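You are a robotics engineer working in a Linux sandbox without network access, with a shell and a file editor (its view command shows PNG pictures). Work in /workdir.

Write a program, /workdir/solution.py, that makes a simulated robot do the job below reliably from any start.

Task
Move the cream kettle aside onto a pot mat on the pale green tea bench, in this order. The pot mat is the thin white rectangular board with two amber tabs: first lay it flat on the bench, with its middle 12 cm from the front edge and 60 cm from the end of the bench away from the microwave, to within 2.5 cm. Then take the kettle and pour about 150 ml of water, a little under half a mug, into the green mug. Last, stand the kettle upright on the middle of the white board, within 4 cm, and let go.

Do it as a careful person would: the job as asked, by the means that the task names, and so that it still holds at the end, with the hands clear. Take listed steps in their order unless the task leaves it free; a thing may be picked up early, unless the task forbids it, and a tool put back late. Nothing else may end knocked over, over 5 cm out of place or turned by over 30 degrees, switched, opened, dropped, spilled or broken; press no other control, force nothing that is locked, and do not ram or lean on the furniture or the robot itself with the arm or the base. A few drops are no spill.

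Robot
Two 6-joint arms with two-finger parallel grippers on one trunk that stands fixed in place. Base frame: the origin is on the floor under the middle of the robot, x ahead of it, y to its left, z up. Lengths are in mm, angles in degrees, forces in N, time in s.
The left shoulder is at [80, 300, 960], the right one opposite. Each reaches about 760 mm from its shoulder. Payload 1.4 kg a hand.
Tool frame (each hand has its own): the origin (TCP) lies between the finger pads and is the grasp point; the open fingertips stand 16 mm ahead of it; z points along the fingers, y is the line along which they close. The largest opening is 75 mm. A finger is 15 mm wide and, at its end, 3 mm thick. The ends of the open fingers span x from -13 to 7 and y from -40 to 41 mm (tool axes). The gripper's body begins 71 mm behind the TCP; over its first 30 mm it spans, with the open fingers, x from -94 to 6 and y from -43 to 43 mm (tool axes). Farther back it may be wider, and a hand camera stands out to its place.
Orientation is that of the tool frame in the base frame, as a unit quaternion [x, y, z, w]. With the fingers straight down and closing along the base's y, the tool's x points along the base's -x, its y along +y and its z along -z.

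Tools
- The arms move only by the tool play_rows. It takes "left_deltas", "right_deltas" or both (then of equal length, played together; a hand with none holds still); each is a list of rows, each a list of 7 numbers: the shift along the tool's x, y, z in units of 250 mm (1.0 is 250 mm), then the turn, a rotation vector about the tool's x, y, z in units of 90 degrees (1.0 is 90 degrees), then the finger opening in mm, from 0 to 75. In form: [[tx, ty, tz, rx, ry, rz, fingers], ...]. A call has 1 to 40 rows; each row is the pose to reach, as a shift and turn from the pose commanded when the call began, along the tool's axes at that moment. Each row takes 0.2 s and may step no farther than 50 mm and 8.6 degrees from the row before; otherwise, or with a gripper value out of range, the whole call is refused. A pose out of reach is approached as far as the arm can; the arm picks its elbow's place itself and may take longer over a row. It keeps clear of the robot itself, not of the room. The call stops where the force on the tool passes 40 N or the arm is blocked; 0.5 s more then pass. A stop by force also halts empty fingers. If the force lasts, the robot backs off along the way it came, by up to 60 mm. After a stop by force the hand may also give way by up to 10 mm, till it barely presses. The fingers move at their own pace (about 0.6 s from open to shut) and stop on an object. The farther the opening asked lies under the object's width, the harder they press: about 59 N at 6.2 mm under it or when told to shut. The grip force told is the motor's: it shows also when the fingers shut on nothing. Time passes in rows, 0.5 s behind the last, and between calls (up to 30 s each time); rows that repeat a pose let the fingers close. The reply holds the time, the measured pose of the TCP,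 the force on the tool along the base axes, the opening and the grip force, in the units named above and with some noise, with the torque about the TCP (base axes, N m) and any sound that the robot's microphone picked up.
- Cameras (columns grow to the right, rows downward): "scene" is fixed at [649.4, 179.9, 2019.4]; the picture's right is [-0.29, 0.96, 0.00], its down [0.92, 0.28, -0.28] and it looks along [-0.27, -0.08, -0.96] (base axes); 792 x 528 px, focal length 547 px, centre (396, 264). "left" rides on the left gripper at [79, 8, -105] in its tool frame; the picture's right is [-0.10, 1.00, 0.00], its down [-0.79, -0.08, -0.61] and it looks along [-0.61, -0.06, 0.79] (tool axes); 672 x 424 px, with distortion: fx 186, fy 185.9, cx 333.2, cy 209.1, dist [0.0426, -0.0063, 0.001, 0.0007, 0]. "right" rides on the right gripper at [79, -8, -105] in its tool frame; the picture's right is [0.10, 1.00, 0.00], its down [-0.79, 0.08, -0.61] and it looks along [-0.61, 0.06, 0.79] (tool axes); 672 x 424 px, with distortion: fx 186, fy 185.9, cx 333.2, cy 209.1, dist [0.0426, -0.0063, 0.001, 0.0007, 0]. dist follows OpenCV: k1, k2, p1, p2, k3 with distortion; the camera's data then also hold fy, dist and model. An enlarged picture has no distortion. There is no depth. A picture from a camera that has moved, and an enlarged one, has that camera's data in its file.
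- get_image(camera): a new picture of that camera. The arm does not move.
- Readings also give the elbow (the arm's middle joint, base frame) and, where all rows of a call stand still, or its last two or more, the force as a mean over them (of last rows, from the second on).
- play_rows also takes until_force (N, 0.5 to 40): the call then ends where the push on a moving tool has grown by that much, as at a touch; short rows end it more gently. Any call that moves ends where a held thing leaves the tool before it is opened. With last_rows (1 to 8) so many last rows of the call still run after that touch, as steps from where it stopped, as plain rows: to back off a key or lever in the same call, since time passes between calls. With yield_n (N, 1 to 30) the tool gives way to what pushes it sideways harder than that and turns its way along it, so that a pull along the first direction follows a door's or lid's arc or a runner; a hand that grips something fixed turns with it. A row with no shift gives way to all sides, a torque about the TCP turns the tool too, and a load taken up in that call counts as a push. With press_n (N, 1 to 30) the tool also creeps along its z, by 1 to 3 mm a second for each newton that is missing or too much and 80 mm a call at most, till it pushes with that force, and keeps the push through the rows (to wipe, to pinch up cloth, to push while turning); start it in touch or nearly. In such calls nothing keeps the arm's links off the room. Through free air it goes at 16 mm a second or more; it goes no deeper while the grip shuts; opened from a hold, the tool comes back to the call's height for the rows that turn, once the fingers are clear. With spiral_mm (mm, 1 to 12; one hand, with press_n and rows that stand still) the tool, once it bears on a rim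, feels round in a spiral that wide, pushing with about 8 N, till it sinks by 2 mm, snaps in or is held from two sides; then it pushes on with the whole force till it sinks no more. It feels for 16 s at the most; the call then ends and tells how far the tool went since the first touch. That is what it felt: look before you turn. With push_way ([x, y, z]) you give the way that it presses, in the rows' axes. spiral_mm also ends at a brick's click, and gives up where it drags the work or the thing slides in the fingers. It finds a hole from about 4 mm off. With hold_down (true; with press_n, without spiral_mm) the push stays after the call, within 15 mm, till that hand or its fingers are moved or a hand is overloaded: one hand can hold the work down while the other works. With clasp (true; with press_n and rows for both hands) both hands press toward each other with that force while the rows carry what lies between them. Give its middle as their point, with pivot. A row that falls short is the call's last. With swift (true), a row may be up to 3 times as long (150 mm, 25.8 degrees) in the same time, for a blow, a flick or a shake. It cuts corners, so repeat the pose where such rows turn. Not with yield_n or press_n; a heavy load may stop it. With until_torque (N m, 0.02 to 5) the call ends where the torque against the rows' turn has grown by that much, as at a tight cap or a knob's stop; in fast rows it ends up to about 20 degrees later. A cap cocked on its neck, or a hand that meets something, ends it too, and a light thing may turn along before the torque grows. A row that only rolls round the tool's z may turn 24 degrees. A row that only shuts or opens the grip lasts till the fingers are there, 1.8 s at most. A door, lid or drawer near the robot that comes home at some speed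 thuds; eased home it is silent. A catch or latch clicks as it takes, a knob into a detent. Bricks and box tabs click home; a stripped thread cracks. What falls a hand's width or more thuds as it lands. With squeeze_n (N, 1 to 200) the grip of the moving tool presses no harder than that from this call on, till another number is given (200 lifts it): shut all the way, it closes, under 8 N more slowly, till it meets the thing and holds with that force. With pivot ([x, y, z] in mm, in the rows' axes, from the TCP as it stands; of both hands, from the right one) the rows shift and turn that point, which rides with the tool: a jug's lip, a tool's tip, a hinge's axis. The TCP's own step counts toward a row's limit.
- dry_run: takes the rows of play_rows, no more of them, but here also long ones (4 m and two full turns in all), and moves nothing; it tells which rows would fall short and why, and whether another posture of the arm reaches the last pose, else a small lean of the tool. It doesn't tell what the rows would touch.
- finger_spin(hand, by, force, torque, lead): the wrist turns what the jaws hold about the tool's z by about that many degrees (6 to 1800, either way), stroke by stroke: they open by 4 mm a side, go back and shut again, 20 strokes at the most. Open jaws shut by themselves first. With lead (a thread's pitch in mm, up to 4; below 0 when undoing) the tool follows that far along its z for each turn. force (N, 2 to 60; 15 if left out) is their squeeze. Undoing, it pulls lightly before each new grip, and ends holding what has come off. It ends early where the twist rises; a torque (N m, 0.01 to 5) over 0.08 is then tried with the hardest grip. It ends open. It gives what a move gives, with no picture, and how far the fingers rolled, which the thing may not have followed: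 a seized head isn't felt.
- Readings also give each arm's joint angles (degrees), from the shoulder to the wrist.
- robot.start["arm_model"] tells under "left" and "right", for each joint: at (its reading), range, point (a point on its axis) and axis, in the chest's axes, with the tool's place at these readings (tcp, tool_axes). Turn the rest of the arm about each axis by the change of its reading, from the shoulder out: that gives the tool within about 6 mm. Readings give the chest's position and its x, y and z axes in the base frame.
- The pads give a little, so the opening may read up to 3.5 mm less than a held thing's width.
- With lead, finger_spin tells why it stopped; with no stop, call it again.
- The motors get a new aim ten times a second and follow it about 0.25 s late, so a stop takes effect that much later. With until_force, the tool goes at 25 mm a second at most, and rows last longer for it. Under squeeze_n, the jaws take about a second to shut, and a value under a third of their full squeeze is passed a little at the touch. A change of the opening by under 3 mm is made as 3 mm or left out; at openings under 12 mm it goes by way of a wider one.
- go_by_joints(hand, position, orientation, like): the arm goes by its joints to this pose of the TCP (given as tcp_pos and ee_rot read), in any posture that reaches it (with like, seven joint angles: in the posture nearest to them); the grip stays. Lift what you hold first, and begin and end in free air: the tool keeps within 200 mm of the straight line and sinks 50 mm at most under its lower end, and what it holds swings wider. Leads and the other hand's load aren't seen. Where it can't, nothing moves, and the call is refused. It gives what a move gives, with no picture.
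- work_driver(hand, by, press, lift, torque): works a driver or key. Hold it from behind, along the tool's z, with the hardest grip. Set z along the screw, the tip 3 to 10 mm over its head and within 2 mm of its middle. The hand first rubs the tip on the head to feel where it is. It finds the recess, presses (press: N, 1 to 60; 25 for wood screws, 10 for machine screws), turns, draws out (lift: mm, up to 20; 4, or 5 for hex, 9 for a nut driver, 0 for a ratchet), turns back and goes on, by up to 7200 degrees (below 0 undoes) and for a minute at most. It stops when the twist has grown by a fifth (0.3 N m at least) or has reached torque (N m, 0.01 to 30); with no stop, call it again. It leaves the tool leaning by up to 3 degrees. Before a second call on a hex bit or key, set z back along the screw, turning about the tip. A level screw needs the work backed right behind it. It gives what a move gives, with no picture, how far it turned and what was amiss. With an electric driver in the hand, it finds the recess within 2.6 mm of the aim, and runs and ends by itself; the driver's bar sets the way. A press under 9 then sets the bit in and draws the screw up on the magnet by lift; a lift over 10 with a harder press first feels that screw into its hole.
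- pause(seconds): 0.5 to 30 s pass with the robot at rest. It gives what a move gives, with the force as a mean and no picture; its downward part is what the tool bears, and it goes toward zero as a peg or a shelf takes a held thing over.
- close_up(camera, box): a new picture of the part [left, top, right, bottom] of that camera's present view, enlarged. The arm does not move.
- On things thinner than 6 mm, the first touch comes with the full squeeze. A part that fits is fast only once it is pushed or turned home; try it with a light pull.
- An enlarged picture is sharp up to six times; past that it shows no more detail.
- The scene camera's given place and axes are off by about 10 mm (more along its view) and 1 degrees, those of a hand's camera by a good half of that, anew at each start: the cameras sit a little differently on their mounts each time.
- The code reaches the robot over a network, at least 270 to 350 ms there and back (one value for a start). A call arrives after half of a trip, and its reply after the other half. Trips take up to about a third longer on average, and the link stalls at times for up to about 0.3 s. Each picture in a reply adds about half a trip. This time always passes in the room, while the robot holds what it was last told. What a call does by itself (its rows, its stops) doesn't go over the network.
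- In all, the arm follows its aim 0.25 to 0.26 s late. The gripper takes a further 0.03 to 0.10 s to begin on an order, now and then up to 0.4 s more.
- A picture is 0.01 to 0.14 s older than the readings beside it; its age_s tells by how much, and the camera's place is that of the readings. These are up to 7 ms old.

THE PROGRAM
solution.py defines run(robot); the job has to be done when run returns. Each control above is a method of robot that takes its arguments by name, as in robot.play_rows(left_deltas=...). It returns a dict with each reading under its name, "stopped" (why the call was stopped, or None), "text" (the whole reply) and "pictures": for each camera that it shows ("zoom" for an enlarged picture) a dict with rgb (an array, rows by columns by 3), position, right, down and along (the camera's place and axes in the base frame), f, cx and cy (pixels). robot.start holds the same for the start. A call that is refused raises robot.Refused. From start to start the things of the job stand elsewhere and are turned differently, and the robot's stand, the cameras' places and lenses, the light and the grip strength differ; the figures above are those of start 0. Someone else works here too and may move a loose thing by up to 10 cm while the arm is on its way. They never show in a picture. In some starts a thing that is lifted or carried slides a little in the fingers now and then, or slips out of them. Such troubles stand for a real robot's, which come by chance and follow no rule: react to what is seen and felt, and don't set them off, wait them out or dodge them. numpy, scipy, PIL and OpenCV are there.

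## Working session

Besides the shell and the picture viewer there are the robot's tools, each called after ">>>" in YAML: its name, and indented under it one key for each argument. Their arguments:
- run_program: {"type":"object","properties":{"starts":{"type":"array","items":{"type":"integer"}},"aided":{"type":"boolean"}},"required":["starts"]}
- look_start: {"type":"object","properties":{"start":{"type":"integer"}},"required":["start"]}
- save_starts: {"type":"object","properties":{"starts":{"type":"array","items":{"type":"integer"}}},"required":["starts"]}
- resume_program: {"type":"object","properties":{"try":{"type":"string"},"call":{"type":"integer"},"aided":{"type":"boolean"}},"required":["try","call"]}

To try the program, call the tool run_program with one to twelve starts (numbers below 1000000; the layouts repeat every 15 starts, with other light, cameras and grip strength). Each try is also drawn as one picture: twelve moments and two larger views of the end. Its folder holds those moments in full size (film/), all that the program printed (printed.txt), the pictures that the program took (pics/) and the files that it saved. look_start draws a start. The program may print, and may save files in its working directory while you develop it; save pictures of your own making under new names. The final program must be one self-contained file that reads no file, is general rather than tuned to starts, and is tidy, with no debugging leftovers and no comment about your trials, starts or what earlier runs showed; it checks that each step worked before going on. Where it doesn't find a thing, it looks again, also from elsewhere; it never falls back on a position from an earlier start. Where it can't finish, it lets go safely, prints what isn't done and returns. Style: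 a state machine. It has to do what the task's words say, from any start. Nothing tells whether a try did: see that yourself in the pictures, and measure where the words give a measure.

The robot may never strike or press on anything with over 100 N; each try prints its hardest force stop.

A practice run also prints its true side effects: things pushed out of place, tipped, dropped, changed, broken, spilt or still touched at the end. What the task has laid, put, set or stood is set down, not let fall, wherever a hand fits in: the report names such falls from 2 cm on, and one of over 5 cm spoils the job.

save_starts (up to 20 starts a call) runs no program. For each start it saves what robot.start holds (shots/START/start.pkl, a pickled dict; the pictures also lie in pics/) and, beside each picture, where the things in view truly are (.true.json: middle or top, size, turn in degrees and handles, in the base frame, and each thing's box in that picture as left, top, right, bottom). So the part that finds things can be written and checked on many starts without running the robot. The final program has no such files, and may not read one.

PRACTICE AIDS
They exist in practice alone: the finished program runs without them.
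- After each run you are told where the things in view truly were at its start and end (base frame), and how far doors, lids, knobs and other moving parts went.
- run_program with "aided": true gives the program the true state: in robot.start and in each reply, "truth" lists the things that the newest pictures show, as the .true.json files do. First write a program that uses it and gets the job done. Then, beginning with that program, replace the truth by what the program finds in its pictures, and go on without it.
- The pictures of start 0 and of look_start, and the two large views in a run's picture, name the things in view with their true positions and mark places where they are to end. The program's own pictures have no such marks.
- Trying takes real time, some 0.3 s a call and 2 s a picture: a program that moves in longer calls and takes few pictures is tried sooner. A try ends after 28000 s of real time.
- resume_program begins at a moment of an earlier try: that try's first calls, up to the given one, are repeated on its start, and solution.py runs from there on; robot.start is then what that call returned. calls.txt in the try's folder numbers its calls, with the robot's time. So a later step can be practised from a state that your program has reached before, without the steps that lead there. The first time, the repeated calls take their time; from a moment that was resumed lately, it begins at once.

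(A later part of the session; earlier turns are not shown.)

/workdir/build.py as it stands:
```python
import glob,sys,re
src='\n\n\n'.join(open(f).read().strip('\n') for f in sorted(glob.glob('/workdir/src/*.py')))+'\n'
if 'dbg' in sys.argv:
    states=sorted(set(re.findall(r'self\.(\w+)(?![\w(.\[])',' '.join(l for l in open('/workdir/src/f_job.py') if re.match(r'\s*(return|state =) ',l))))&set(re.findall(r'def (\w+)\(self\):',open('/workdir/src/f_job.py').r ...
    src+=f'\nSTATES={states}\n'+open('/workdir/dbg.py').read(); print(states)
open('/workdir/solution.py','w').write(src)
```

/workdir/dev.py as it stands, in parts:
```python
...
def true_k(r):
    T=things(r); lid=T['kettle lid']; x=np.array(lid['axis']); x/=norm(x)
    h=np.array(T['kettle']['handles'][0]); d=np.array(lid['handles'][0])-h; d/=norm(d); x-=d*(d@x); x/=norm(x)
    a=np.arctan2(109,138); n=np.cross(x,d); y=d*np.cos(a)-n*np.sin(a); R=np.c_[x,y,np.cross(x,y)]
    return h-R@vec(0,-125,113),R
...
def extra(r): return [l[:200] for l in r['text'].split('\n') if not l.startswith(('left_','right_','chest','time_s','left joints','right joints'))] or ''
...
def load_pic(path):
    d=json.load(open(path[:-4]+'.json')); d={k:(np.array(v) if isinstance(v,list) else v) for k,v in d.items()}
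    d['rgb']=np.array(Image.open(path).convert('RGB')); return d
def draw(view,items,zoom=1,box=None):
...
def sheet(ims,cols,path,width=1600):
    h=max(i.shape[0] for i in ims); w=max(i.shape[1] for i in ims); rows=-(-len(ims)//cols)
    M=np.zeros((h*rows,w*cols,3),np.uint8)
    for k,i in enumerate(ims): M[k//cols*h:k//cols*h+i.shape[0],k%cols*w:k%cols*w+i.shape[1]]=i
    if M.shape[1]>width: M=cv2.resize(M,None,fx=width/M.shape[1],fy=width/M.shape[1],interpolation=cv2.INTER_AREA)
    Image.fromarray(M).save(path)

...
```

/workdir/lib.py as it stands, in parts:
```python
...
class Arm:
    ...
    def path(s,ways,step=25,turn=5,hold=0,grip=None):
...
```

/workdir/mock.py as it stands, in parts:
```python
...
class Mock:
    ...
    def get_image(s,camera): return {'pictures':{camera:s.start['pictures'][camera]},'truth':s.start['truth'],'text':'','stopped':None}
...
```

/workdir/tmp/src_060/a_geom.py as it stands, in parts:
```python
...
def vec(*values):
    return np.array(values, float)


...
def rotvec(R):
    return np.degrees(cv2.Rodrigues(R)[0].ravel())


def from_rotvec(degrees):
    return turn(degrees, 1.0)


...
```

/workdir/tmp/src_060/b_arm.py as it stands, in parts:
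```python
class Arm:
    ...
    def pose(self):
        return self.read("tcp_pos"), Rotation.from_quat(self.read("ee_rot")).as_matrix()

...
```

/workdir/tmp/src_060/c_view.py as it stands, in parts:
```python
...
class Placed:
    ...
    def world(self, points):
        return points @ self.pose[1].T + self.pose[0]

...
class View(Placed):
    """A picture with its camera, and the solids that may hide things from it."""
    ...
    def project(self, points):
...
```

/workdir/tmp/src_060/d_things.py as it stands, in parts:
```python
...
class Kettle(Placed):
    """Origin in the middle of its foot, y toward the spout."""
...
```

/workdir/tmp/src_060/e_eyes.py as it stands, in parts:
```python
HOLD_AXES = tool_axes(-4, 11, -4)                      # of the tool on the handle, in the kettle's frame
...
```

View /workdir/runs/060_start128/film.png

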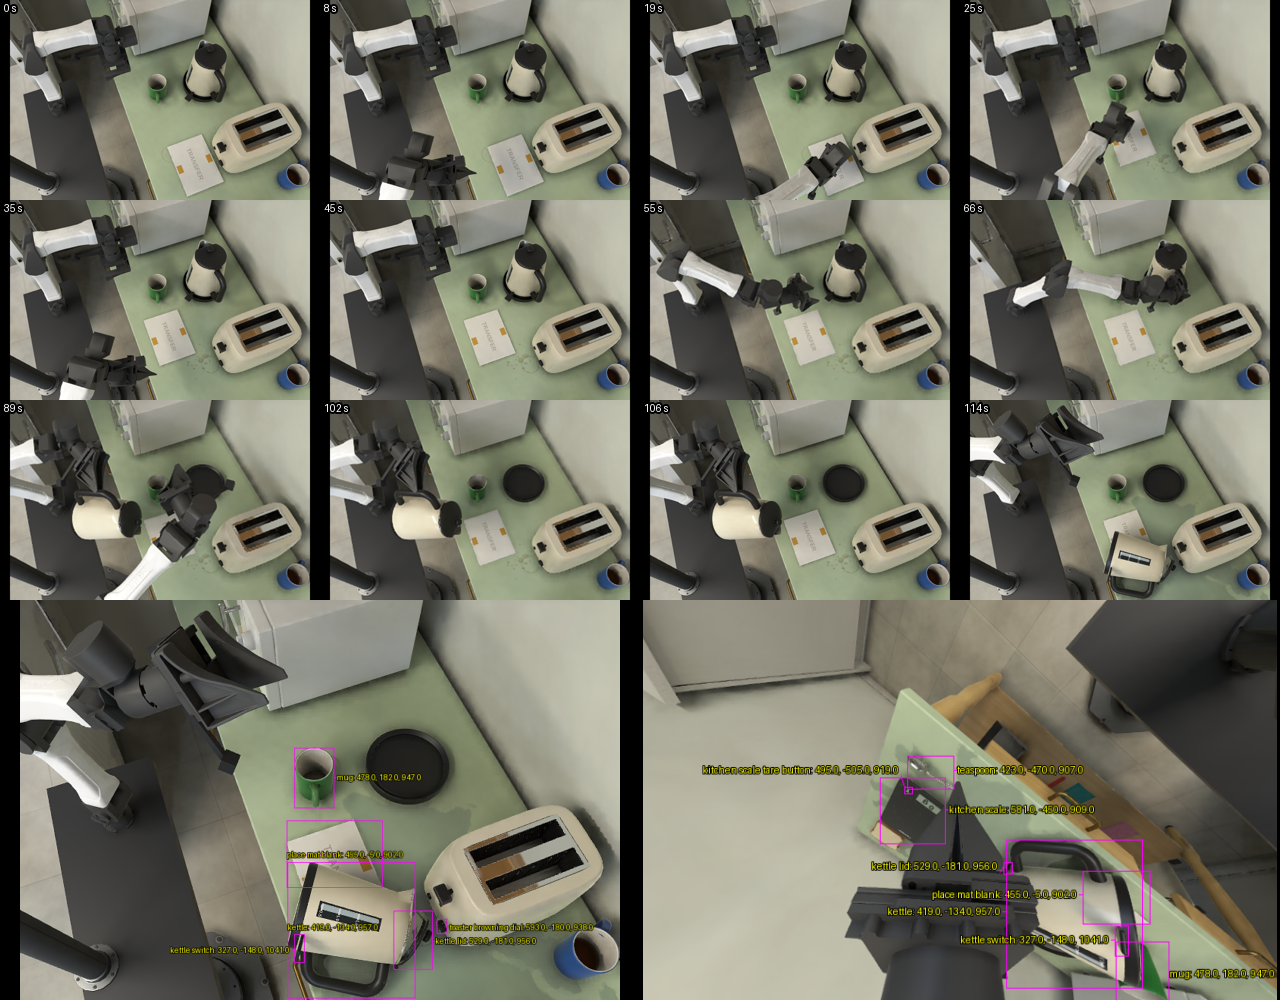

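```bash
cd /workdir; cat runs/060_start128/calls.txt | tr '\n' ';'; echo; ls runs/060_start128/pics | tr '\n' ' '; ls runs/060_start128/film; cat dbg.py
```

```text
1 7.2 s play_rows;2 7.5 s get_image;3 8.1 s get_image;4 16.0 s play_rows;5 18.6 s play_rows;6 18.9 s get_image;7 23.4 s play_rows;8 25.1 s play_rows;9 26.2 s play_rows;10 27.7 s play_rows;11 29.4 s play_rows;12 34.3 s play_rows;13 34.6 s get_image;14 35.2 s get_image;15 44.9 s play_rows;16 45.2 s get_image;17 46.0 s get_image;18 54.5 s play_rows;19 54.9 s get_image;20 58.0 s play_rows;21 58.3 s get_image;22 60.7 s play_rows;23 61.1 s get_image;24 63.2 s play_rows;25 65.7 s play_rows;26 66.0 s get_image;27 75.1 s play_rows;28 76.4 s play_rows;29 77.8 s play_rows;30 78.9 s play_rows;31 79.4 s get_image;32 89.3 s play_rows;33 90.6 s play_rows;34 91.0 s get_image;35 91.5 s close_up;36 92.0 s close_up;37 101.8 s play_rows;38 103.1 s play_rows;39 103.5 s get_image;40 105.6 s get_image;41 110.6 s play_rows;42 112.1 s play_rows;43 114.3 s play_rows;
000_left.json 000_left.png 000_right.json 000_right.png 000_scene.json 000_scene.png 003_scene.json 003_scene.png 004_right.json 004_right.png 008_scene.json 008_scene.png 017_scene.json 017_scene.png 018_right.json 018_right.png 021_scene.json 021_scene.png 022_scene.json 022_scene.png 025_left.json 025_left.png 027_left.json 027_left.png 030_left.json 030_left.png 033_left.json 033_left.png 040_right.json 040_right.png 044_right.json 044_right.png 045_zoom.json 045_zoom.png 046_zoom.json 046_zoom.png 050_scene.json 050_scene.png 051_scene.json 051_scene.png 00_0s.png
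01_8s.png
02_19s.png
03_25s.png
04_35s.png
05_45s.png
06_55s.png
07_66s.png
08_89s.png
09_102s.png
10_106s.png
11_114s.png
# development wrapper: logs each state with the truth beside it
import sys; sys.path.insert(0,'/workdir')
from dev import things,true_mug,true_k,extra,quiet_end
import pickle,time,traceback
np.set_printoptions(precision=1,suppress=True,linewidth=220)
LOG=[]; FINDS=[]
class Spy:
    def __init__(s,r): s.r=r; s.start=r.start; s.Refused=r.Refused; s.truth=r.start.get('truth',[]); s.t=0; s.n=0; s.seen=set()
    def __getattr__(s,name):
        def call(**k):
            r=getattr(s.r,name)(**k); s.n+=1
            if r.get('truth'): s.truth=r['truth']
            s.t=r.get('time_s',s.t)
            e=[l for l in (extra(r) or []) if name=='play_rows' and not l.startswith('stops so far')]
            if e: print('   >>',s.n,s.t,e)
            return r
        return call
_find=find
def find(view,thing,*a,**k):
    q=type(thing).LEAST_QUALITY; thing.LEAST_QUALITY=-1; t=time.process_time()
    m=_find(view,thing,*a,**k); del thing.LEAST_QUALITY
    if m: del m.thing.LEAST_QUALITY
    ok=m is not None and m.quality()>q
    FINDS.append(f"{type(thing).__name__}@{getattr(view,'tag','')}:"+(f"{m.quality():.2f}/{len(m.points)}" if m else '--')+('' if ok else '!'))
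    return m if ok else None
_view=Eyes.view
def view(self,camera,picture):
    v=_view(self,camera,picture); v.tag=f"{camera[0]}{getattr(self.robot,'n',0)}"; return v
Eyes.view=view
_wl=water_line
def water_line(v,m):
    w=_wl(v,m); ok=np.isfinite(w)
    FINDS.append(f"W {Mug.LEVELS[np.nanargmax(w)]}:{np.nanmax(w):.3f} seen {Mug.LEVELS[ok].min()}" if ok.any() else 'W blind'); return w
def facts(j,name):
    T=things({'truth':j.robot.truth}); o=[]
    try:
        if name in('survey','slide_mat','check') and 'place mat blank' in T:
            m=T['place mat blank']; by=T['tea bench']['top'][1]
            o.append(f"mat true {(np.array(m['centre'])-[450,by-150,902])[:2]} yaw {m['yaw']}")
        if name=='survey': o.append(f"est {(j.mat.pose[0]-j.goal)[:2]}")
        if name=='check' and T: K,Rk=true_k({'truth':j.robot.truth}); o.append(f"kettle-mat {K-m['centre']} tilt {tilt(Rk):.1f}")
        if name in('find_mug','aim') and 'mug' in T: o.append(f"mug err {(j.mug-true_mug(T))[:2]}")
        if name in('find_kettle','approach','grip','turn_kettle') and T:
            K,Rk=true_k({'truth':j.robot.truth}); o.append(f"K {K} yaw {yaw(Rk):.0f} est-true {j.kettle[0]-K} {rotvec(j.kettle[1]@Rk.T)} seen {join(undo(j.kettle),j.left.pose())[0]-Kettle.GRIP} e {j.left.q[2]:.0f} gap {j.left.read('finger_gap')}")
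        if j.load and name!='grip' and T:
            K,Rk=true_k({'truth':j.robot.truth}); P=j.load.pose()
            if name in('aim','pour','lift','line_up'):
                lip=lambda k,m: turn(Z,-j.bearing)@(k[0]+k[1]@Kettle.LIP-m)
                o.append(f"lip true {lip((K,Rk),true_mug(T))} est {lip(P,j.mug+95*Z)} tilt {tilt(Rk):.1f} rot err {Rk.T@rotvec(P[1]@Rk.T)}")
            elif name!='gauge': o.append(f"K {K} tilt {tilt(Rk):.1f} est-true {P[0]-K} {rotvec(P[1]@Rk.T)}")
    except KeyError as e: o.append(f'no {e}')
    if j.load and name in('grip','lift','hover','bring_back') and T: o.append(seat(j))
    if j.load and name not in('aim','gauge'): o.append(f"trk {j.left.pose()[0]-j.left.aim[0]} lead {norm(j.left.pose()[0]-j.left.command[0]):.0f} gap {j.left.read('finger_gap')}")
    if name=='line_up': o.append(f'bearing {j.bearing} view {j.viewpoint}')
    if name=='gauge': o.append(f'level {j.level}')
    if name=='pour': o.append(f'peak {j.peak:.1f}')
    return ' '.join(o)
SNAPS={}
ARM_KEYS='command aim q drag trim opening weight load_at'.split()
def save_state(j,name):
    import copy as cp
    SNAPS[j.robot.n]=cp.deepcopy(dict(name=name,arms=[{k:getattr(a,k) for k in ARM_KEYS} for a in (j.left,j.right)],mounts=j.eyes.mounts,mat=j.mat and j.mat.pose,
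        load=j.load and {k:v for k,v in vars(j.load).items() if k!='arm'},job={k:v for k,v in vars(j).items() if k not in('robot','left','right','eyes','mat','load')}))
    pickle.dump(SNAPS,open('states.pkl','wb'))
def restore(robot,run,call):
    s=pickle.load(open(f'/workdir/runs/{run}/states.pkl','rb'))[call]
    def init(self,robot,arms): self.robot,self.arms,self.mounts,self.frames=robot,arms,s['mounts'],{}
    Eyes.__init__=init; j=Job(Spy(robot)); vars(j).update(s['job'])
    for a,d in zip((j.left,j.right),s['arms']): vars(a).update(d)
    if s['mat']: j.mat=Mat(s['mat'],(60,60,0,0,0,10))
    if s['load']: j.load=Load.__new__(Load); vars(j.load).update(s['load'],arm=j.left)
    j.visits[s['name']]-=1; j.eyes.look('scene'); j.eyes.look('right')
    return j,s['name']
def seat(j):
    K,Rk=true_k({'truth':j.robot.truth}); p,R=j.left.pose(); return f"seat {Rk.T@(p-K)} {rotvec(Rk.T@R@HOLD_AXES.T)} grip {j.left.read('grip_force')}"
def wrap(name):
    f=getattr(Job,name)
    def g(self):
        save_state(self,name)
        try: return f(self)
        except Exception as e:
            if not isinstance(e,Trouble): traceback.print_exc(file=sys.stdout)
            raise
        finally:
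            print(f"{self.robot.n} {self.robot.t} [{name}]",facts(self,name),*FINDS); FINDS.clear()
    g.__name__=name; setattr(Job,name,g)
for n in STATES: wrap(n)
def run(robot):
    j=Job(Spy(robot)); j.run()
    print('\n'*2+' '*1500)
    print('END',j.robot.t,'level',j.level,'peak',round(j.peak,1),'todo',j.to_do,{k:v for k,v in j.visits.items() if v>1})
```

```bash
cd /workdir; python3 -c "
from PIL import Image
d='runs/060_start128/pics/'
ims=[Image.open(d+n).convert('RGB').resize((672,440)) for n in ('030_left.png','033_left.png','045_zoom.png','046_zoom.png','050_scene.png','051_scene.png')]
W=Image.new('RGB',(1344,1320))
for i,m in enumerate(ims): W.paste(m,((i%2)*672,(i//2)*440))
W.save('tmp/v128.png')"; python3 build.py dbg
```

```text
['aim', 'approach', 'bring_back', 'check', 'find_kettle', 'find_load', 'find_mug', 'gauge', 'give_up', 'grip', 'hover', 'lift', 'line_up', 'pour', 'recover', 'set_down', 'slide_mat', 'step_back', 'survey', 'turn_kettle']
```

View /workdir/tmp/v128.png

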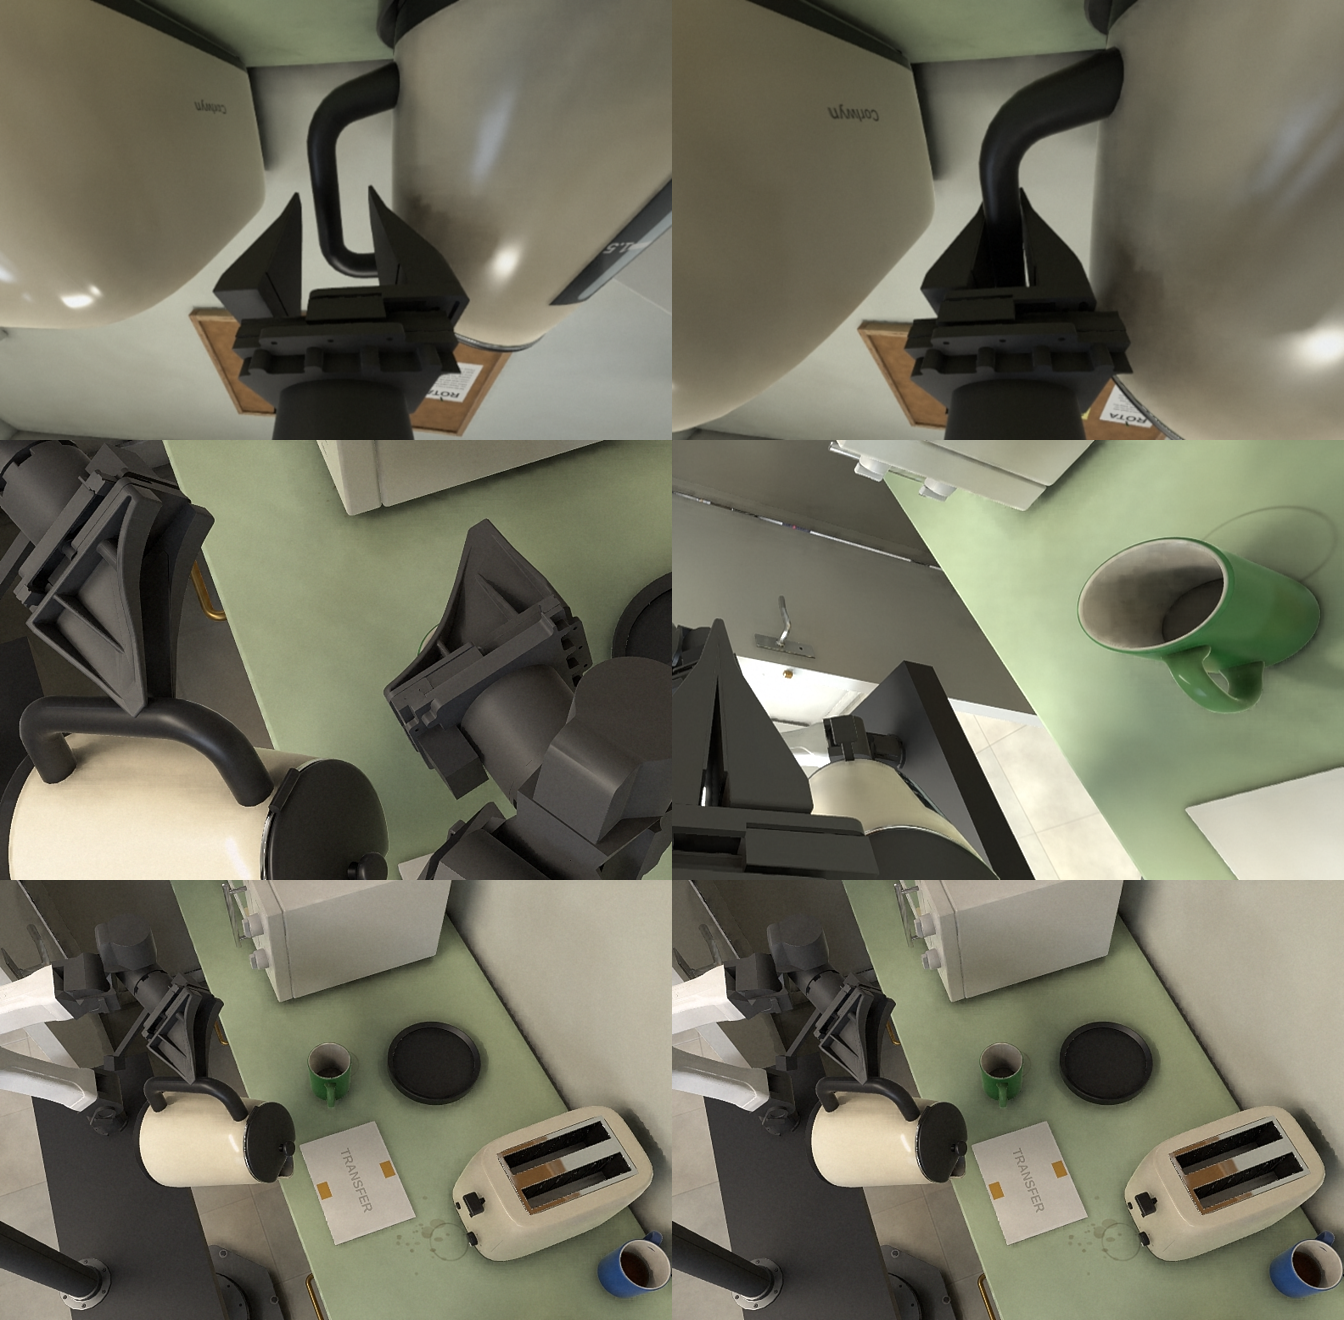

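>>> run_program:
  starts: [128]
  aided: true

```text
start 128: the program ran to its end; ended at 205 s after 83 calls; force stops 0; side effects: none; picture: runs/061_start128/film.png
truly, at the start (base frame, mm): place mat blank middle [509.0, -142.0, 902.0], turned -90.0 degrees; tea bench top [608.0, 150.0, 900.0], turned -90.0 degrees; kettle middle [688.0, 137.0, 1014.0], turned -90.0 degrees; mug middle [478.0, 182.0, 947.0], turned -109.0 degrees; microwave timer dial middle [438.0, 467.0, 997.0], turned to 0.0 degrees (shut 0.0, open 300.0); microwave power dial middle [438.0, 467.0, 1094.0], turned to 180.0 degrees (shut 0.0, open 180.0); teaspoon middle [423.0, -470.0, 907.0], turned -90.0 degrees; kitchen scale tare button middle [495.0, -505.0, 919.0], slid to -0.0 (shut 0.0, open 2.0); kettle switch middle [591.0, 113.0, 938.0], turned to 0.0 degrees (shut 0.0, open 14.0); tea bench first drawer middle [511.0, 480.0, 797.0], slid to 0.0 (shut 0.0, open 320.0); kitchen scale middle [581.0, -450.0, 909.0], turned -90.0 degrees; kettle lid middle [689.0, 165.0, 1115.0], turned to -0.0 degrees (shut 0.0, open 82.0); kettle base middle [688.0, 168.0, 911.0], turned -90.0 degrees; microwave door middle [466.0, 696.0, 1041.0], turned to 0.0 degrees (shut 0.0, open 100.0)
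truly, at the end (base frame, mm): place mat blank middle [458.0, -4.0, 902.0], turned -91.0 degrees; tea bench top [608.0, 150.0, 900.0], turned -90.0 degrees; kettle middle [455.0, -29.0, 1002.0], turned -100.0 degrees; mug middle [478.0, 182.0, 947.0], turned -108.0 degrees; kettle switch middle [355.0, -35.0, 926.0], turned to 0.0 degrees (shut 0.0, open 14.0); kettle lid middle [460.0, -1.0, 1103.0], turned to -0.0 degrees (shut 0.0, open 82.0); teaspoon middle [423.0, -470.0, 907.0], turned -90.0 degrees; toaster cancel button middle [596.0, -120.0, 938.0], slid to -0.0 (shut 0.0, open 2.0); kitchen scale tare button middle [495.0, -505.0, 919.0], slid to -0.0 (shut 0.0, open 2.0); toaster browning dial middle [593.0, -180.0, 938.0], turned to 100.0 degrees (shut 0.0, open 250.0); tea bench second drawer middle [511.0, -180.0, 797.0], slid to 0.0 (shut 0.0, open 320.0); kitchen scale middle [581.0, -450.0, 909.0], turned -90.0 degrees; toaster lever middle [702.0, -150.0, 1026.0], slid to -0.0 (shut 0.0, open 76.0); toaster middle [733.0, -150.0, 995.0], turned -90.0 degrees
truly, parts that move: microwave timer dial turns from 0 (shut) to 300 (open) degrees: 0 at the start, 0 to 0 on the way, 0 at the end; microwave power dial turns from 0 (shut) to 180 (open) degrees: 180 at the start, 180 to 180 on the way, 180 at the end; kitchen scale tare button slides from 0 (shut) to 2 (open) mm: -0 at the start, -0 to -0 on the way, -0 at the end; kettle switch turns from 0 (shut) to 14 (open) degrees: 0 at the start, 0 to 0 on the way, 0 at the end; tea bench first drawer slides from 0 (shut) to 320 (open) mm: 0 at the start, 0 to 0 on the way, 0 at the end; kettle lid turns from 0 (shut) to 82 (open) degrees: -0 at the start, -0 to -0 on the way, -0 at the end; microwave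 door turns from 0 (shut) to 100 (open) degrees: 0 at the start, 0 to 0 on the way, 0 at the end; toaster browning dial turns from 0 (shut) to 250 (open) degrees: 100 at the start, 100 to 100 on the way, 100 at the end
 gap 19.1 peak 83.3
72 169.0 [aim] mug err [-7.5 -2.4] lip true [-62.6 -25.1  76.8] est [-61.4 -23.3  79.6] tilt 48.5 rot err [0.  0.6 0.3] Mug@s71:0.11/52! Mug@r72:0.64/82 Kettle@s71:0.76/153 Kettle@r72:0.71/130
73 169.0 [gauge] level 44.5 Mug@r73:0.70/82 W 44.5:0.134 seen 4.0
76 181.9 [bring_back] K [ 259.9  141.9 1000.6] tilt 48.8 est-true [-5.3 -0.6  3.8] [ 0.7 -0.  -0.3] seat [  24.8 -131.8  115.2] [ -3.  -11.3   1.3] grip 57.5 trk [-3.8 -0.3 10.8] lead 48 gap 19.1 Mat@s76:0.83/122 Mat@s76:0.83/122
78 190.7 [hover] K [404.2   3.9 970.8] tilt 3.1 est-true [-4.4  2.   8.4] [-0.2 -0.4  0.6] seat [  39.6 -124.   121. ] [ -5.5 -14.5  -0.3] grip 56.6 trk [-2.2 -0.2  8.5] lead 54 gap 18.8 Kettle@s78:0.72/99 Mat@s78:0.69/47 Mat@s78:0.69/47
82 204.4 [set_down] 
83 204.4 [check] mat true [ 8. -4.] yaw -91.0 kettle-mat [2.4 5.9 2. ] tilt 0.2 Kettle@s83:0.69/164 Mat@s83:0.64/54 Mat@s83:0.64/54
All done.


                                                                                                                                                                                                                                                                                                                                                                                                                                                                                                                                                                                                                                                                                                                                                                                                                                                                                                                                                                                                                                                                                                                                                                                                                                                                                                                     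                                                                                                                                                                                                                                       
END 204.4 level 44.5 peak 83.2 todo [] {'survey': 2, 'aim': 10, 'gauge': 8, 'pour': 7}
```

```bash
cd /workdir; cat tmp/mk.sh; ls tmp/tail*; cat tmp/tail8.py; sed -n 1,80p dev.py; cat runs/061_start128/printed.txt | cut -c1-300 | grep -E "grip\]|lift\]|approach\]|line_up\]"
```

```text
cd /workdir; python3 build.py dbg >/dev/null; echo "$2" >> solution.py; cat tmp/$1 >> solution.py; python3 -c "import solution"
tmp/tail1.py
tmp/tail10.py
tmp/tail2.py
tmp/tail3.py
tmp/tail4.py
tmp/tail5.py
tmp/tail6.py
tmp/tail7.py
tmp/tail8.py
tmp/tail9.py
def run(robot):
    j,name=restore(robot,RUN,CALL)
    arm=j.left; play=arm.play; n=[0]
    def slow(poses,**o):
        for i in range(0,min(len(poses),LAST),STEP):
            ok=play(poses[i:i+STEP],**o); n[0]+=len(poses[i:i+STEP])
            j.robot.get_image(camera='left')
            K,Rk=true_k({'truth':j.robot.get_image(camera='scene')['truth']}); T=things({'truth':j.robot.truth})
            print(n[0],'K',K,rotvec(Rk),'tcp',arm.pose()[0],seat(j),'gap',arm.read('finger_gap'),'F',arm.read('force'),T.get('toaster',{}).get('centre'))
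            if not ok: break
        raise SystemExit
    arm.play=slow
    try: j.lift()
    except SystemExit: pass
    print('\n'*2+' '*1500)
import glob,os
np_print=None
for f in sorted(glob.glob('/workdir/src/[a-y]_*.py')): exec(compile(open(f).read(),f,'exec'))
np.set_printoptions(precision=1,suppress=True,linewidth=200)
def things(r):
    T={}
    for o in r.get('truth',[]):
        if o['name'] not in T or ('centre' in o and o['centre'][1]>T[o['name']]['centre'][1]): T[o['name']]=o
    return T
def show(a,tag=''):
    p,R=a.pose(); r=a.reply
    extra=[l for l in r['text'].split('\n') if not l.startswith(('left_','right_','chest','time_s','left joints','right joints'))]
    print(f"[{tag}] t={r['time_s']} p={p} err={p-a.aim[0]} dR={rotvec(R@a.aim[1].T)} F={a.read('force')} gap={a.read('finger_gap')} lead={norm(p-a.command[0]):.0f} q={a.joints()} dq={a.joints()-a.q} trim={a.trim} {extra or ''}")
def kt(r):
    T=things(r); k=T.get('kettle')
    if k: print('      kettle',k['centre'],'yaw',k['yaw'],'tilt',k['tilt'],'h',k['handles'][0],'lid',T.get('kettle lid',{}).get('centre'),T.get('kettle lid',{}).get('handles'),T.get('kettle lid',{}).get('axis'))
def true_mug(T):
    m=T['mug']; c=np.array(m['centre'])-19*heading(m['yaw']); c[2]=995; return c
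SP=vec(0,78,194)
def true_k(r):
    T=things(r); lid=T['kettle lid']; x=np.array(lid['axis']); x/=norm(x)
    h=np.array(T['kettle']['handles'][0]); d=np.array(lid['handles'][0])-h; d/=norm(d); x-=d*(d@x); x/=norm(x)
    a=np.arctan2(109,138); n=np.cross(x,d); y=d*np.cos(a)-n*np.sin(a); R=np.c_[x,y,np.cross(x,y)]
    return h-R@vec(0,-125,113),R
import sys
def quiet_end():
    print('\n'*3+' '*1500)
def ticket(name):
    for i in range(1000):
        try: os.mkdir(f'/workdir/tmp/ticket_{name}_{i}'); return i
        except FileExistsError: pass
def extra(r): return [l[:200] for l in r['text'].split('\n') if not l.startswith(('left_','right_','chest','time_s','left joints','right joints'))] or ''
import json
from PIL import Image
def load_pic(path):
    d=json.load(open(path[:-4]+'.json')); d={k:(np.array(v) if isinstance(v,list) else v) for k,v in d.items()}
    d['rgb']=np.array(Image.open(path).convert('RGB')); return d
def draw(view,items,zoom=1,box=None):
    im=np.clip(np.exp(view.tone)-15,0,255).astype(np.uint8); im=np.clip(im*(1.0 if im.mean()>110 else 120/im.mean()),0,255).astype(np.uint8)
    o=np.zeros(2)
    if box is not None:
        box=np.clip(np.array(box).astype(int),0,[*view.size,*view.size]); im=im[box[1]:box[3],box[0]:box[2]]; o=box[:2]
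    im=np.ascontiguousarray(cv2.resize(im,None,fx=zoom,fy=zoom,interpolation=cv2.INTER_CUBIC))
    for t in items:
        if t is None: continue
        if isinstance(t,Marks):
            px=view.project(t.thing.world(t.points)); col=[(0,255,0) if a>.5 else (255,0,0) for a in t.agreement()]
        else: px=view.trace(t)[1]; col=[(255,255,0)]*len(px)
        for p,c in zip(px,col): cv2.circle(im,tuple(np.round(((p-o+.5)*zoom-.5)*8).astype(int)),10,c,-1,cv2.LINE_AA,3)
    return im
def sheet(ims,cols,path,width=1600):
    h=max(i.shape[0] for i in ims); w=max(i.shape[1] for i in ims); rows=-(-len(ims)//cols)
    M=np.zeros((h*rows,w*cols,3),np.uint8)
    for k,i in enumerate(ims): M[k//cols*h:k//cols*h+i.shape[0],k%cols*w:k%cols*w+i.shape[1]]=i
    if M.shape[1]>width: M=cv2.resize(M,None,fx=width/M.shape[1],fy=width/M.shape[1],interpolation=cv2.INTER_AREA)
    Image.fromarray(M).save(path)

Arm.lead=lambda self,q,weight: norm(self.chain(q-self.sag(q,weight))[0][0]-self.chain(q)[0][0])
22 61.9 [approach] K [688. 168. 916.] yaw 0 est-true [ 4.4 -8.5 -6. ] [-4.8 -0.   0.2] seen [-30.6  11.3   3.9] e 77 gap 51.9 Kettle@l19:0.74/148 Kettle@l21:0.77/134
26 66.8 [grip] K [689.5 168.  916. ] yaw 1 est-true [ 4.3 -2.8 -6.9] [-4.9  1.3 -1.6] seen [15.8 -0.8 -1. ] e 59 gap 20.6 seat [  19.2 -120.3  103. ] [-4.5 -0.2 -3.1] grip 56.6 trk [-2.3 -2.4  2.2] lead 10 gap 20.6 Kettle@l23:0.71/108 Kettle@l26:0.63/47
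27 76.3 [lift] lip true [-66.6 -43.1 122.7] est [-59.3 -33.6 139.7] tilt 54.2 rot err [ 2.3  0.5 -2.5] seat [   8.7 -132.8  106.5] [-2.2  0.3 -3.9] grip 56.2 trk [-3.7 -1.1  2.1] lead 42 gap 20.6
32 89.3 [line_up] lip true [-67.  -42.9 123.1] est [-59.3 -33.5 139.8] tilt 54.1 rot err [ 2.1  0.6 -2.5] trk [-3.6 -1.1  2.2] lead 42 gap 20.6 bearing -60 view [  29.3   35.4   28.4   33.4   20.2 -109.9]
```

```bash
cd /workdir; cat > solution.py <<'EOF'
import sys; sys.path.insert(0,'/workdir')
from dev import *
def run(robot):
    s=robot.start; print([l[:200] for l in s['text'].split('\n') if l.startswith(('left','stop','time','heard','sound'))], extra(s))
    robot.get_image(camera='left')
    r=robot.get_image(camera='scene'); K,Rk=true_k(r); p=np.array(s['left_tcp_pos']); R=Rotation.from_quat(s['left_ee_rot']).as_matrix()
    print('K',K,rotvec(Rk),'seat',Rk.T@(p-K),rotvec(Rk.T@R@HOLD_AXES.T))
EOF
```

```text
(no output)
```

>>> resume_program:
  try: "060_start128"
  call: 25
  aided: true

```text
start 128: the program ran to its end; ended at 67 s after 2 calls; force stops 0; side effects: kettle is still touched; picture: runs/062_start128/film.png
truly, at the start (base frame, mm): place mat blank middle [509.0, -142.0, 902.0], turned -90.0 degrees; tea bench top [608.0, 150.0, 900.0], turned -90.0 degrees; kettle middle [688.0, 137.0, 1014.0], turned -90.0 degrees; mug middle [478.0, 182.0, 947.0], turned -109.0 degrees; microwave timer dial middle [438.0, 467.0, 997.0], turned to 0.0 degrees (shut 0.0, open 300.0); microwave power dial middle [438.0, 467.0, 1094.0], turned to 180.0 degrees (shut 0.0, open 180.0); teaspoon middle [423.0, -470.0, 907.0], turned -90.0 degrees; kitchen scale tare button middle [495.0, -505.0, 919.0], slid to -0.0 (shut 0.0, open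 2.0); kettle switch middle [591.0, 113.0, 938.0], turned to 0.0 degrees (shut 0.0, open 14.0); tea bench first drawer middle [511.0, 480.0, 797.0], slid to 0.0 (shut 0.0, open 320.0); kitchen scale middle [581.0, -450.0, 909.0], turned -90.0 degrees; kettle lid middle [689.0, 165.0, 1115.0], turned to -0.0 degrees (shut 0.0, open 82.0); kettle base middle [688.0, 168.0, 911.0], turned -90.0 degrees; microwave door middle [466.0, 696.0, 1041.0], turned to 0.0 degrees (shut 0.0, open 100.0)
truly, at the end (base frame, mm): place mat blank middle [457.0, -4.0, 902.0], turned -91.0 degrees; tea bench top [608.0, 150.0, 900.0], turned -90.0 degrees; kettle middle [690.0, 137.0, 1014.0], turned -89.0 degrees; mug middle [478.0, 182.0, 947.0], turned -109.0 degrees; kettle switch middle [594.0, 110.0, 938.0], turned to 0.0 degrees (shut 0.0, open 14.0); kettle lid middle [690.0, 165.0, 1115.0], turned to -0.0 degrees (shut 0.0, open 82.0); kettle base middle [688.0, 168.0, 911.0], turned -90.0 degrees; toaster lever middle [702.0, -150.0, 1026.0], slid to -0.0 (shut 0.0, open 76.0); toaster middle [733.0, -150.0, 995.0], turned -90.0 degrees; toaster cancel button middle [596.0, -120.0, 938.0], slid to -0.0 (shut 0.0, open 2.0); teaspoon middle [423.0, -470.0, 907.0], turned -90.0 degrees; toaster browning dial middle [593.0, -180.0, 938.0], turned to 100.0 degrees (shut 0.0, open 250.0); kitchen scale tare button middle [495.0, -505.0, 919.0], slid to -0.0 (shut 0.0, open 2.0); kitchen scale middle [581.0, -450.0, 909.0], turned -90.0 degrees; tea bench second drawer middle [511.0, -180.0, 797.0], slid to 0.0 (shut 0.0, open 320.0); mug middle [822.0, -310.0, 947.0], turned 30.0 degrees
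truly, parts that move: microwave timer dial turns from 0 (shut) to 300 (open) degrees: 0 at the start, 0 to 0 on the way, 0 at the end; microwave power dial turns from 0 (shut) to 180 (open) degrees: 180 at the start, 180 to 180 on the way, 180 at the end; kitchen scale tare button slides from 0 (shut) to 2 (open) mm: -0 at the start, -0 to -0 on the way, -0 at the end; kettle switch turns from 0 (shut) to 14 (open) degrees: 0 at the start, 0 to 0 on the way, 0 at the end; tea bench first drawer slides from 0 (shut) to 320 (open) mm: 0 at the start, 0 to 0 on the way, 0 at the end; kettle lid turns from 0 (shut) to 82 (open) degrees: -0 at the start, -0 to -0 on the way, -0 at the end; microwave door turns from 0 (shut) to 100 (open) degrees: 0 at the start, 0 to 0 on the way, 0 at the end; toaster browning dial turns from 0 (shut) to 250 (open) degrees: 100 at the start, 100 to 100 on the way, 100 at the end
['time_s: 65.7', 'left_tcp_pos: [711.5, 47.9, 1018.7]', 'left_ee_rot: [-0.013, 0.768, -0.083, 0.635]', 'left_force: [-6.5, 2.9, -0.1]', 'left_mean force: [-7.56, 2.84, -0.18]', 'left_moment: [0.0, 0.14, 0.04]', 'left_finger_gap: 20.6', 'left_grip_force: 57.7', 'left_joint angles: [24.6, 50.4, 0.0, 58.7, -8.3, 107.8, 11.8]', 'left_elbow: [263.0, 206.8, 1128.1]', "left joints allow a turn about the tool's z of: [130.0, -100.0]"] 
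K [689.5 168.  916. ] [-0.  -0.   1.2] seat [  19.6 -120.5  102.7] [-4.4 -0.1 -2.9]
```

>>> resume_program:
  try: "060_start128"
  call: 27
  aided: true

```text
start 128: the program ran to its end; ended at 76 s after 2 calls; force stops 0; side effects: kettle tipped; kettle is still touched; kettle doesn't lie flat; picture: runs/063_start128/film.png
truly, at the start (base frame, mm): place mat blank middle [509.0, -142.0, 902.0], turned -90.0 degrees; tea bench top [608.0, 150.0, 900.0], turned -90.0 degrees; kettle middle [688.0, 137.0, 1014.0], turned -90.0 degrees; mug middle [478.0, 182.0, 947.0], turned -109.0 degrees; microwave timer dial middle [438.0, 467.0, 997.0], turned to 0.0 degrees (shut 0.0, open 300.0); microwave power dial middle [438.0, 467.0, 1094.0], turned to 180.0 degrees (shut 0.0, open 180.0); teaspoon middle [423.0, -470.0, 907.0], turned -90.0 degrees; kitchen scale tare button middle [495.0, -505.0, 919.0], slid to -0.0 (shut 0.0, open 2.0); kettle switch middle [591.0, 113.0, 938.0], turned to 0.0 degrees (shut 0.0, open 14.0); tea bench first drawer middle [511.0, 480.0, 797.0], slid to 0.0 (shut 0.0, open 320.0); kitchen scale middle [581.0, -450.0, 909.0], turned -90.0 degrees; kettle lid middle [689.0, 165.0, 1115.0], turned to -0.0 degrees (shut 0.0, open 82.0); kettle base middle [688.0, 168.0, 911.0], turned -90.0 degrees; microwave door middle [466.0, 696.0, 1041.0], turned to 0.0 degrees (shut 0.0, open 100.0)
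truly, at the end (base frame, mm): place mat blank middle [457.0, -4.0, 902.0], turned -91.0 degrees; tea bench top [608.0, 150.0, 900.0], turned -90.0 degrees; kettle middle [289.0, 157.0, 1149.0], turned -150.0 degrees; mug middle [478.0, 182.0, 947.0], turned -109.0 degrees; kettle lid middle [375.0, 204.0, 1186.0], turned to -0.0 degrees (shut 0.0, open 82.0); kettle switch middle [176.0, 204.0, 1124.0], turned to -0.0 degrees (shut 0.0, open 14.0); teaspoon middle [423.0, -470.0, 907.0], turned -90.0 degrees; kitchen scale tare button middle [495.0, -505.0, 919.0], slid to -0.0 (shut 0.0, open 2.0); kitchen scale middle [581.0, -450.0, 909.0], turned -90.0 degrees; microwave power dial middle [438.0, 467.0, 1094.0], turned to 180.0 degrees (shut 0.0, open 180.0); toaster browning dial middle [593.0, -180.0, 938.0], turned to 100.0 degrees (shut 0.0, open 250.0)
truly, parts that move: microwave timer dial turns from 0 (shut) to 300 (open) degrees: 0 at the start, 0 to 0 on the way, 0 at the end; microwave power dial turns from 0 (shut) to 180 (open) degrees: 180 at the start, 180 to 180 on the way, 180 at the end; kitchen scale tare button slides from 0 (shut) to 2 (open) mm: -0 at the start, -0 to -0 on the way, -0 at the end; kettle switch turns from 0 (shut) to 14 (open) degrees: 0 at the start, 0 to 0 on the way, -0 at the end; tea bench first drawer slides from 0 (shut) to 320 (open) mm: 0 at the start, 0 to 0 on the way, 0 at the end; kettle lid turns from 0 (shut) to 82 (open) degrees: -0 at the start, -0 to -0 on the way, -0 at the end; microwave door turns from 0 (shut) to 100 (open) degrees: 0 at the start, 0 to 0 on the way, 0 at the end; toaster lever slides from 0 (shut) to 76 (open) mm: -0 at the start, -0 to -0 on the way, -0 at the end
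['time_s: 75.1', 'left_tcp_pos: [251.6, 122.1, 1238.0]', 'left_ee_rot: [0.078, 0.71, -0.639, 0.284]', 'left_force: [3.8, -1.5, -6.0]', 'left_moment: [-0.38, 0.55, 0.1]', 'left_finger_gap: 20.3', 'left_grip_force: 56.7', 'left_joint angles: [2.7, -35.0, 0.0, 117.5, 10.8, 20.4, 56.7]', 'left_elbow: [-71.1, 306.0, 1176.2]', "left joints allow a turn about the tool's z of: [160.0, -60.0]"] 
K [ 236.2  127.9 1066.4] [-48.2  28.9 -55.9] seat [  11.  -132.2  110.1] [-2.4 -1.1 -1.8]
```

>>> resume_program:
  try: "060_start128"
  call: 41
  aided: true

```text
start 128: the program ran to its end; ended at 115 s after 2 calls; force stops 0; side effects: kettle is still touched; picture: runs/064_start128/film.png
truly, at the start (base frame, mm): place mat blank middle [509.0, -142.0, 902.0], turned -90.0 degrees; tea bench top [608.0, 150.0, 900.0], turned -90.0 degrees; kettle middle [688.0, 137.0, 1014.0], turned -90.0 degrees; mug middle [478.0, 182.0, 947.0], turned -109.0 degrees; microwave timer dial middle [438.0, 467.0, 997.0], turned to 0.0 degrees (shut 0.0, open 300.0); microwave power dial middle [438.0, 467.0, 1094.0], turned to 180.0 degrees (shut 0.0, open 180.0); teaspoon middle [423.0, -470.0, 907.0], turned -90.0 degrees; kitchen scale tare button middle [495.0, -505.0, 919.0], slid to -0.0 (shut 0.0, open 2.0); kettle switch middle [591.0, 113.0, 938.0], turned to 0.0 degrees (shut 0.0, open 14.0); tea bench first drawer middle [511.0, 480.0, 797.0], slid to 0.0 (shut 0.0, open 320.0); kitchen scale middle [581.0, -450.0, 909.0], turned -90.0 degrees; kettle lid middle [689.0, 165.0, 1115.0], turned to -0.0 degrees (shut 0.0, open 82.0); kettle base middle [688.0, 168.0, 911.0], turned -90.0 degrees; microwave door middle [466.0, 696.0, 1041.0], turned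 to 0.0 degrees (shut 0.0, open 100.0)
truly, at the end (base frame, mm): place mat blank middle [457.0, -4.0, 902.0], turned -91.0 degrees; tea bench top [608.0, 150.0, 900.0], turned -90.0 degrees; kettle middle [407.0, 22.0, 1153.0], turned -70.0 degrees; mug middle [478.0, 182.0, 947.0], turned -109.0 degrees; kettle lid middle [380.0, 50.0, 1250.0], turned to -0.0 degrees (shut 0.0, open 82.0); kettle switch middle [340.0, -35.0, 1064.0], turned to -0.0 degrees (shut 0.0, open 14.0); teaspoon middle [423.0, -470.0, 907.0], turned -90.0 degrees; toaster cancel button middle [596.0, -120.0, 938.0], slid to -0.0 (shut 0.0, open 2.0); kitchen scale tare button middle [495.0, -505.0, 919.0], slid to -0.0 (shut 0.0, open 2.0); toaster browning dial middle [593.0, -180.0, 938.0], turned to 100.0 degrees (shut 0.0, open 250.0); toaster lever middle [702.0, -150.0, 1026.0], slid to -0.0 (shut 0.0, open 76.0); toaster middle [733.0, -150.0, 995.0], turned -90.0 degrees; kitchen scale middle [581.0, -450.0, 909.0], turned -90.0 degrees; tea bench second drawer middle [511.0, -180.0, 797.0], slid to 0.0 (shut 0.0, open 320.0); kettle base middle [688.0, 168.0, 911.0], turned -90.0 degrees
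truly, parts that move: microwave timer dial turns from 0 (shut) to 300 (open) degrees: 0 at the start, 0 to 0 on the way, 0 at the end; microwave power dial turns from 0 (shut) to 180 (open) degrees: 180 at the start, 180 to 180 on the way, 180 at the end; kitchen scale tare button slides from 0 (shut) to 2 (open) mm: -0 at the start, -0 to -0 on the way, -0 at the end; kettle switch turns from 0 (shut) to 14 (open) degrees: 0 at the start, 0 to 0 on the way, -0 at the end; tea bench first drawer slides from 0 (shut) to 320 (open) mm: 0 at the start, 0 to 0 on the way, 0 at the end; kettle lid turns from 0 (shut) to 82 (open) degrees: -0 at the start, -0 to -0 on the way, -0 at the end; microwave door turns from 0 (shut) to 100 (open) degrees: 0 at the start, 0 to 0 on the way, 0 at the end; toaster lever slides from 0 (shut) to 76 (open) mm: -0 at the start, -0 to -0 on the way, -0 at the end
['time_s: 113.2', 'left_tcp_pos: [465.3, -59.3, 1180.2]', 'left_ee_rot: [-0.077, 0.656, -0.037, 0.75]', 'left_force: [1.4, 1.1, -8.3]', 'left_moment: [-1.32, -0.62, -0.11]', 'left_finger_gap: 20.3', 'left_grip_force: 56.7', 'left_joint angles: [57.2, 20.0, 0.0, 89.5, -34.3, 150.2, -3.4]', 'left_elbow: [119.9, 207.0, 1208.2]', "left joints allow a turn about the tool's z of: [100.0, -120.0]"] 
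K [ 414.2   51.3 1055. ] [ -2.4 -10.2  20.1] seat [  29.9 -129.9  112.9] [ -5.6  -7.1 -11.8]
```

```bash
cd /workdir; cat > tmp/t40.py <<'EOF'
import sys; sys.path.insert(0,'/workdir')
from dev import *
d='runs/060_start128/pics/'
K=(vec(236.2,127.9,1066.4),from_rotvec(vec(-48.2,28.9,-55.9)))
ims=[]
for n in ('045_zoom','046_zoom','050_scene','044_right'):
    v=View(load_pic(d+n+'.png'),(10,1)); k=Kettle(K,np.zeros(6)); print(n,v.project(k.world(Kettle.MIDDLE)),v.size,v.pose[0],v.focal,v.centre)
    ims.append(draw(v,[k]))
sheet(ims,2,'tmp/v.png',1400)
EOF
python3 tmp/t40.py
```

```text
045_zoom [260.2 285.1] [792 528] [ 301.5 -332.5 1962.8] [1764.8 1764.8] [573.1 376.6]
046_zoom [188.6 284.5] [672 422] [ 551.1    3.6 1341.3] [358.8 358.8] [ 44.9 203.8]
050_scene [266.9 225.9] [792 528] [ 301.5 -332.5 1962.8] [725.3 725.3] [395.5 263.5]
044_right [407.9 250.9] [672 424] [ 551.2    3.6 1341.3] [186.  185.9] [332.7 208.6]
```

View /workdir/tmp/v.png

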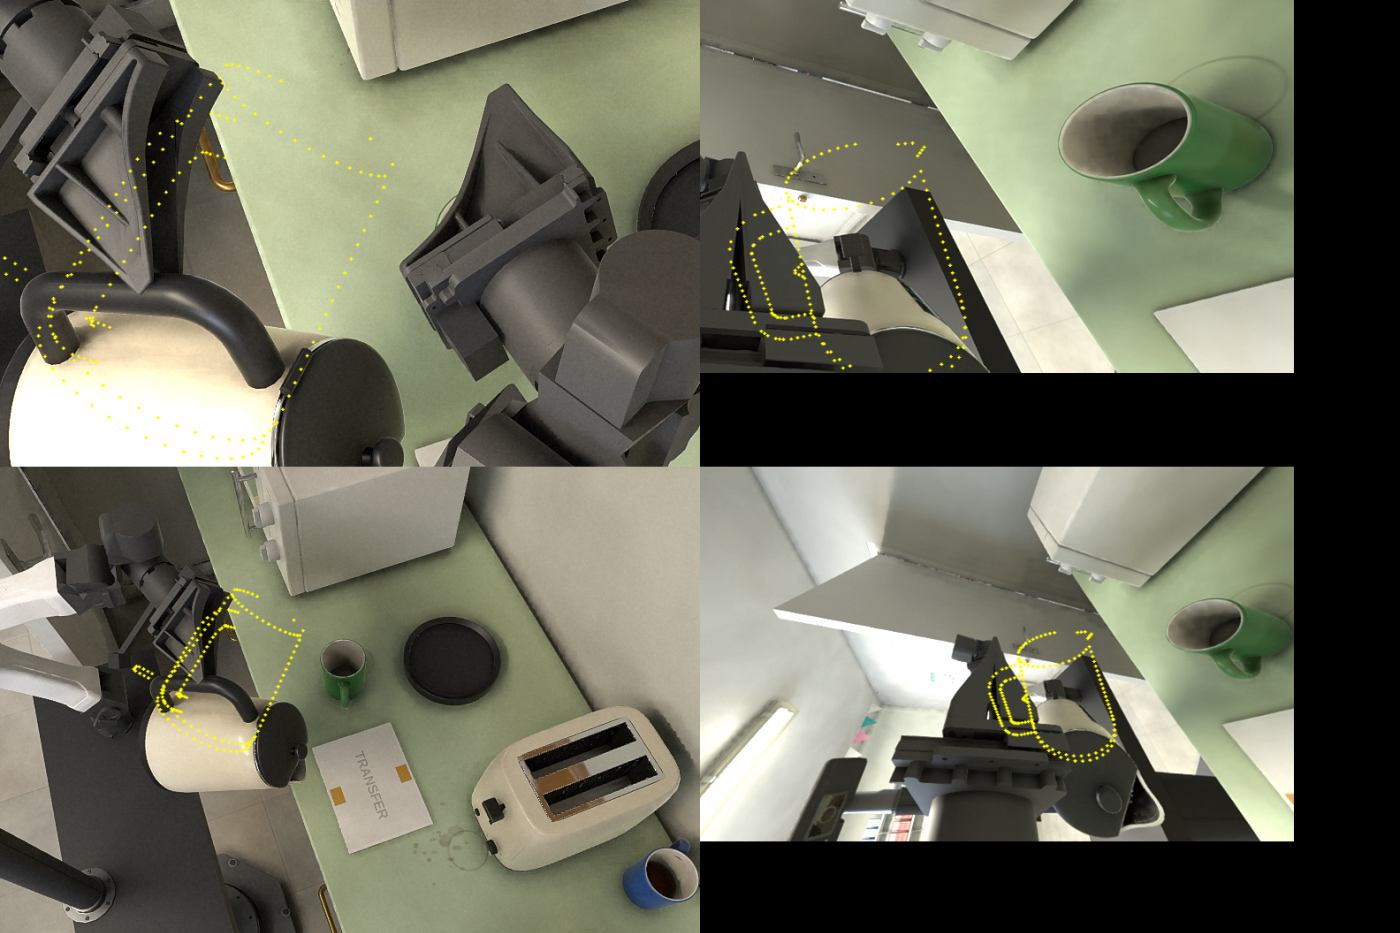

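```bash
cd /workdir; cat > solution.py <<'EOF'
def run(robot):
    s=robot.start; print([l[:200] for l in s['text'].split('\n') if l.startswith(('left','stop','time','heard','sound'))])
EOF
cat > tmp/t41.py <<'EOF'
import sys; sys.path.insert(0,'/workdir')
from dev import *
d='runs/060_start128/pics/'
K=(vec(236.2,127.9,1066.4),from_rotvec(vec(-48.2,28.9,-55.9)))
v=View(load_pic(d+'040_right.png'),(10,1)); k=Kettle(K,np.zeros(6)); print(v.project(k.world(Kettle.MIDDLE)))
sheet([draw(v,[k])],1,'tmp/v.png',1400)
EOF
python3 tmp/t41.py
```

```text
[754.7 605.6]
```

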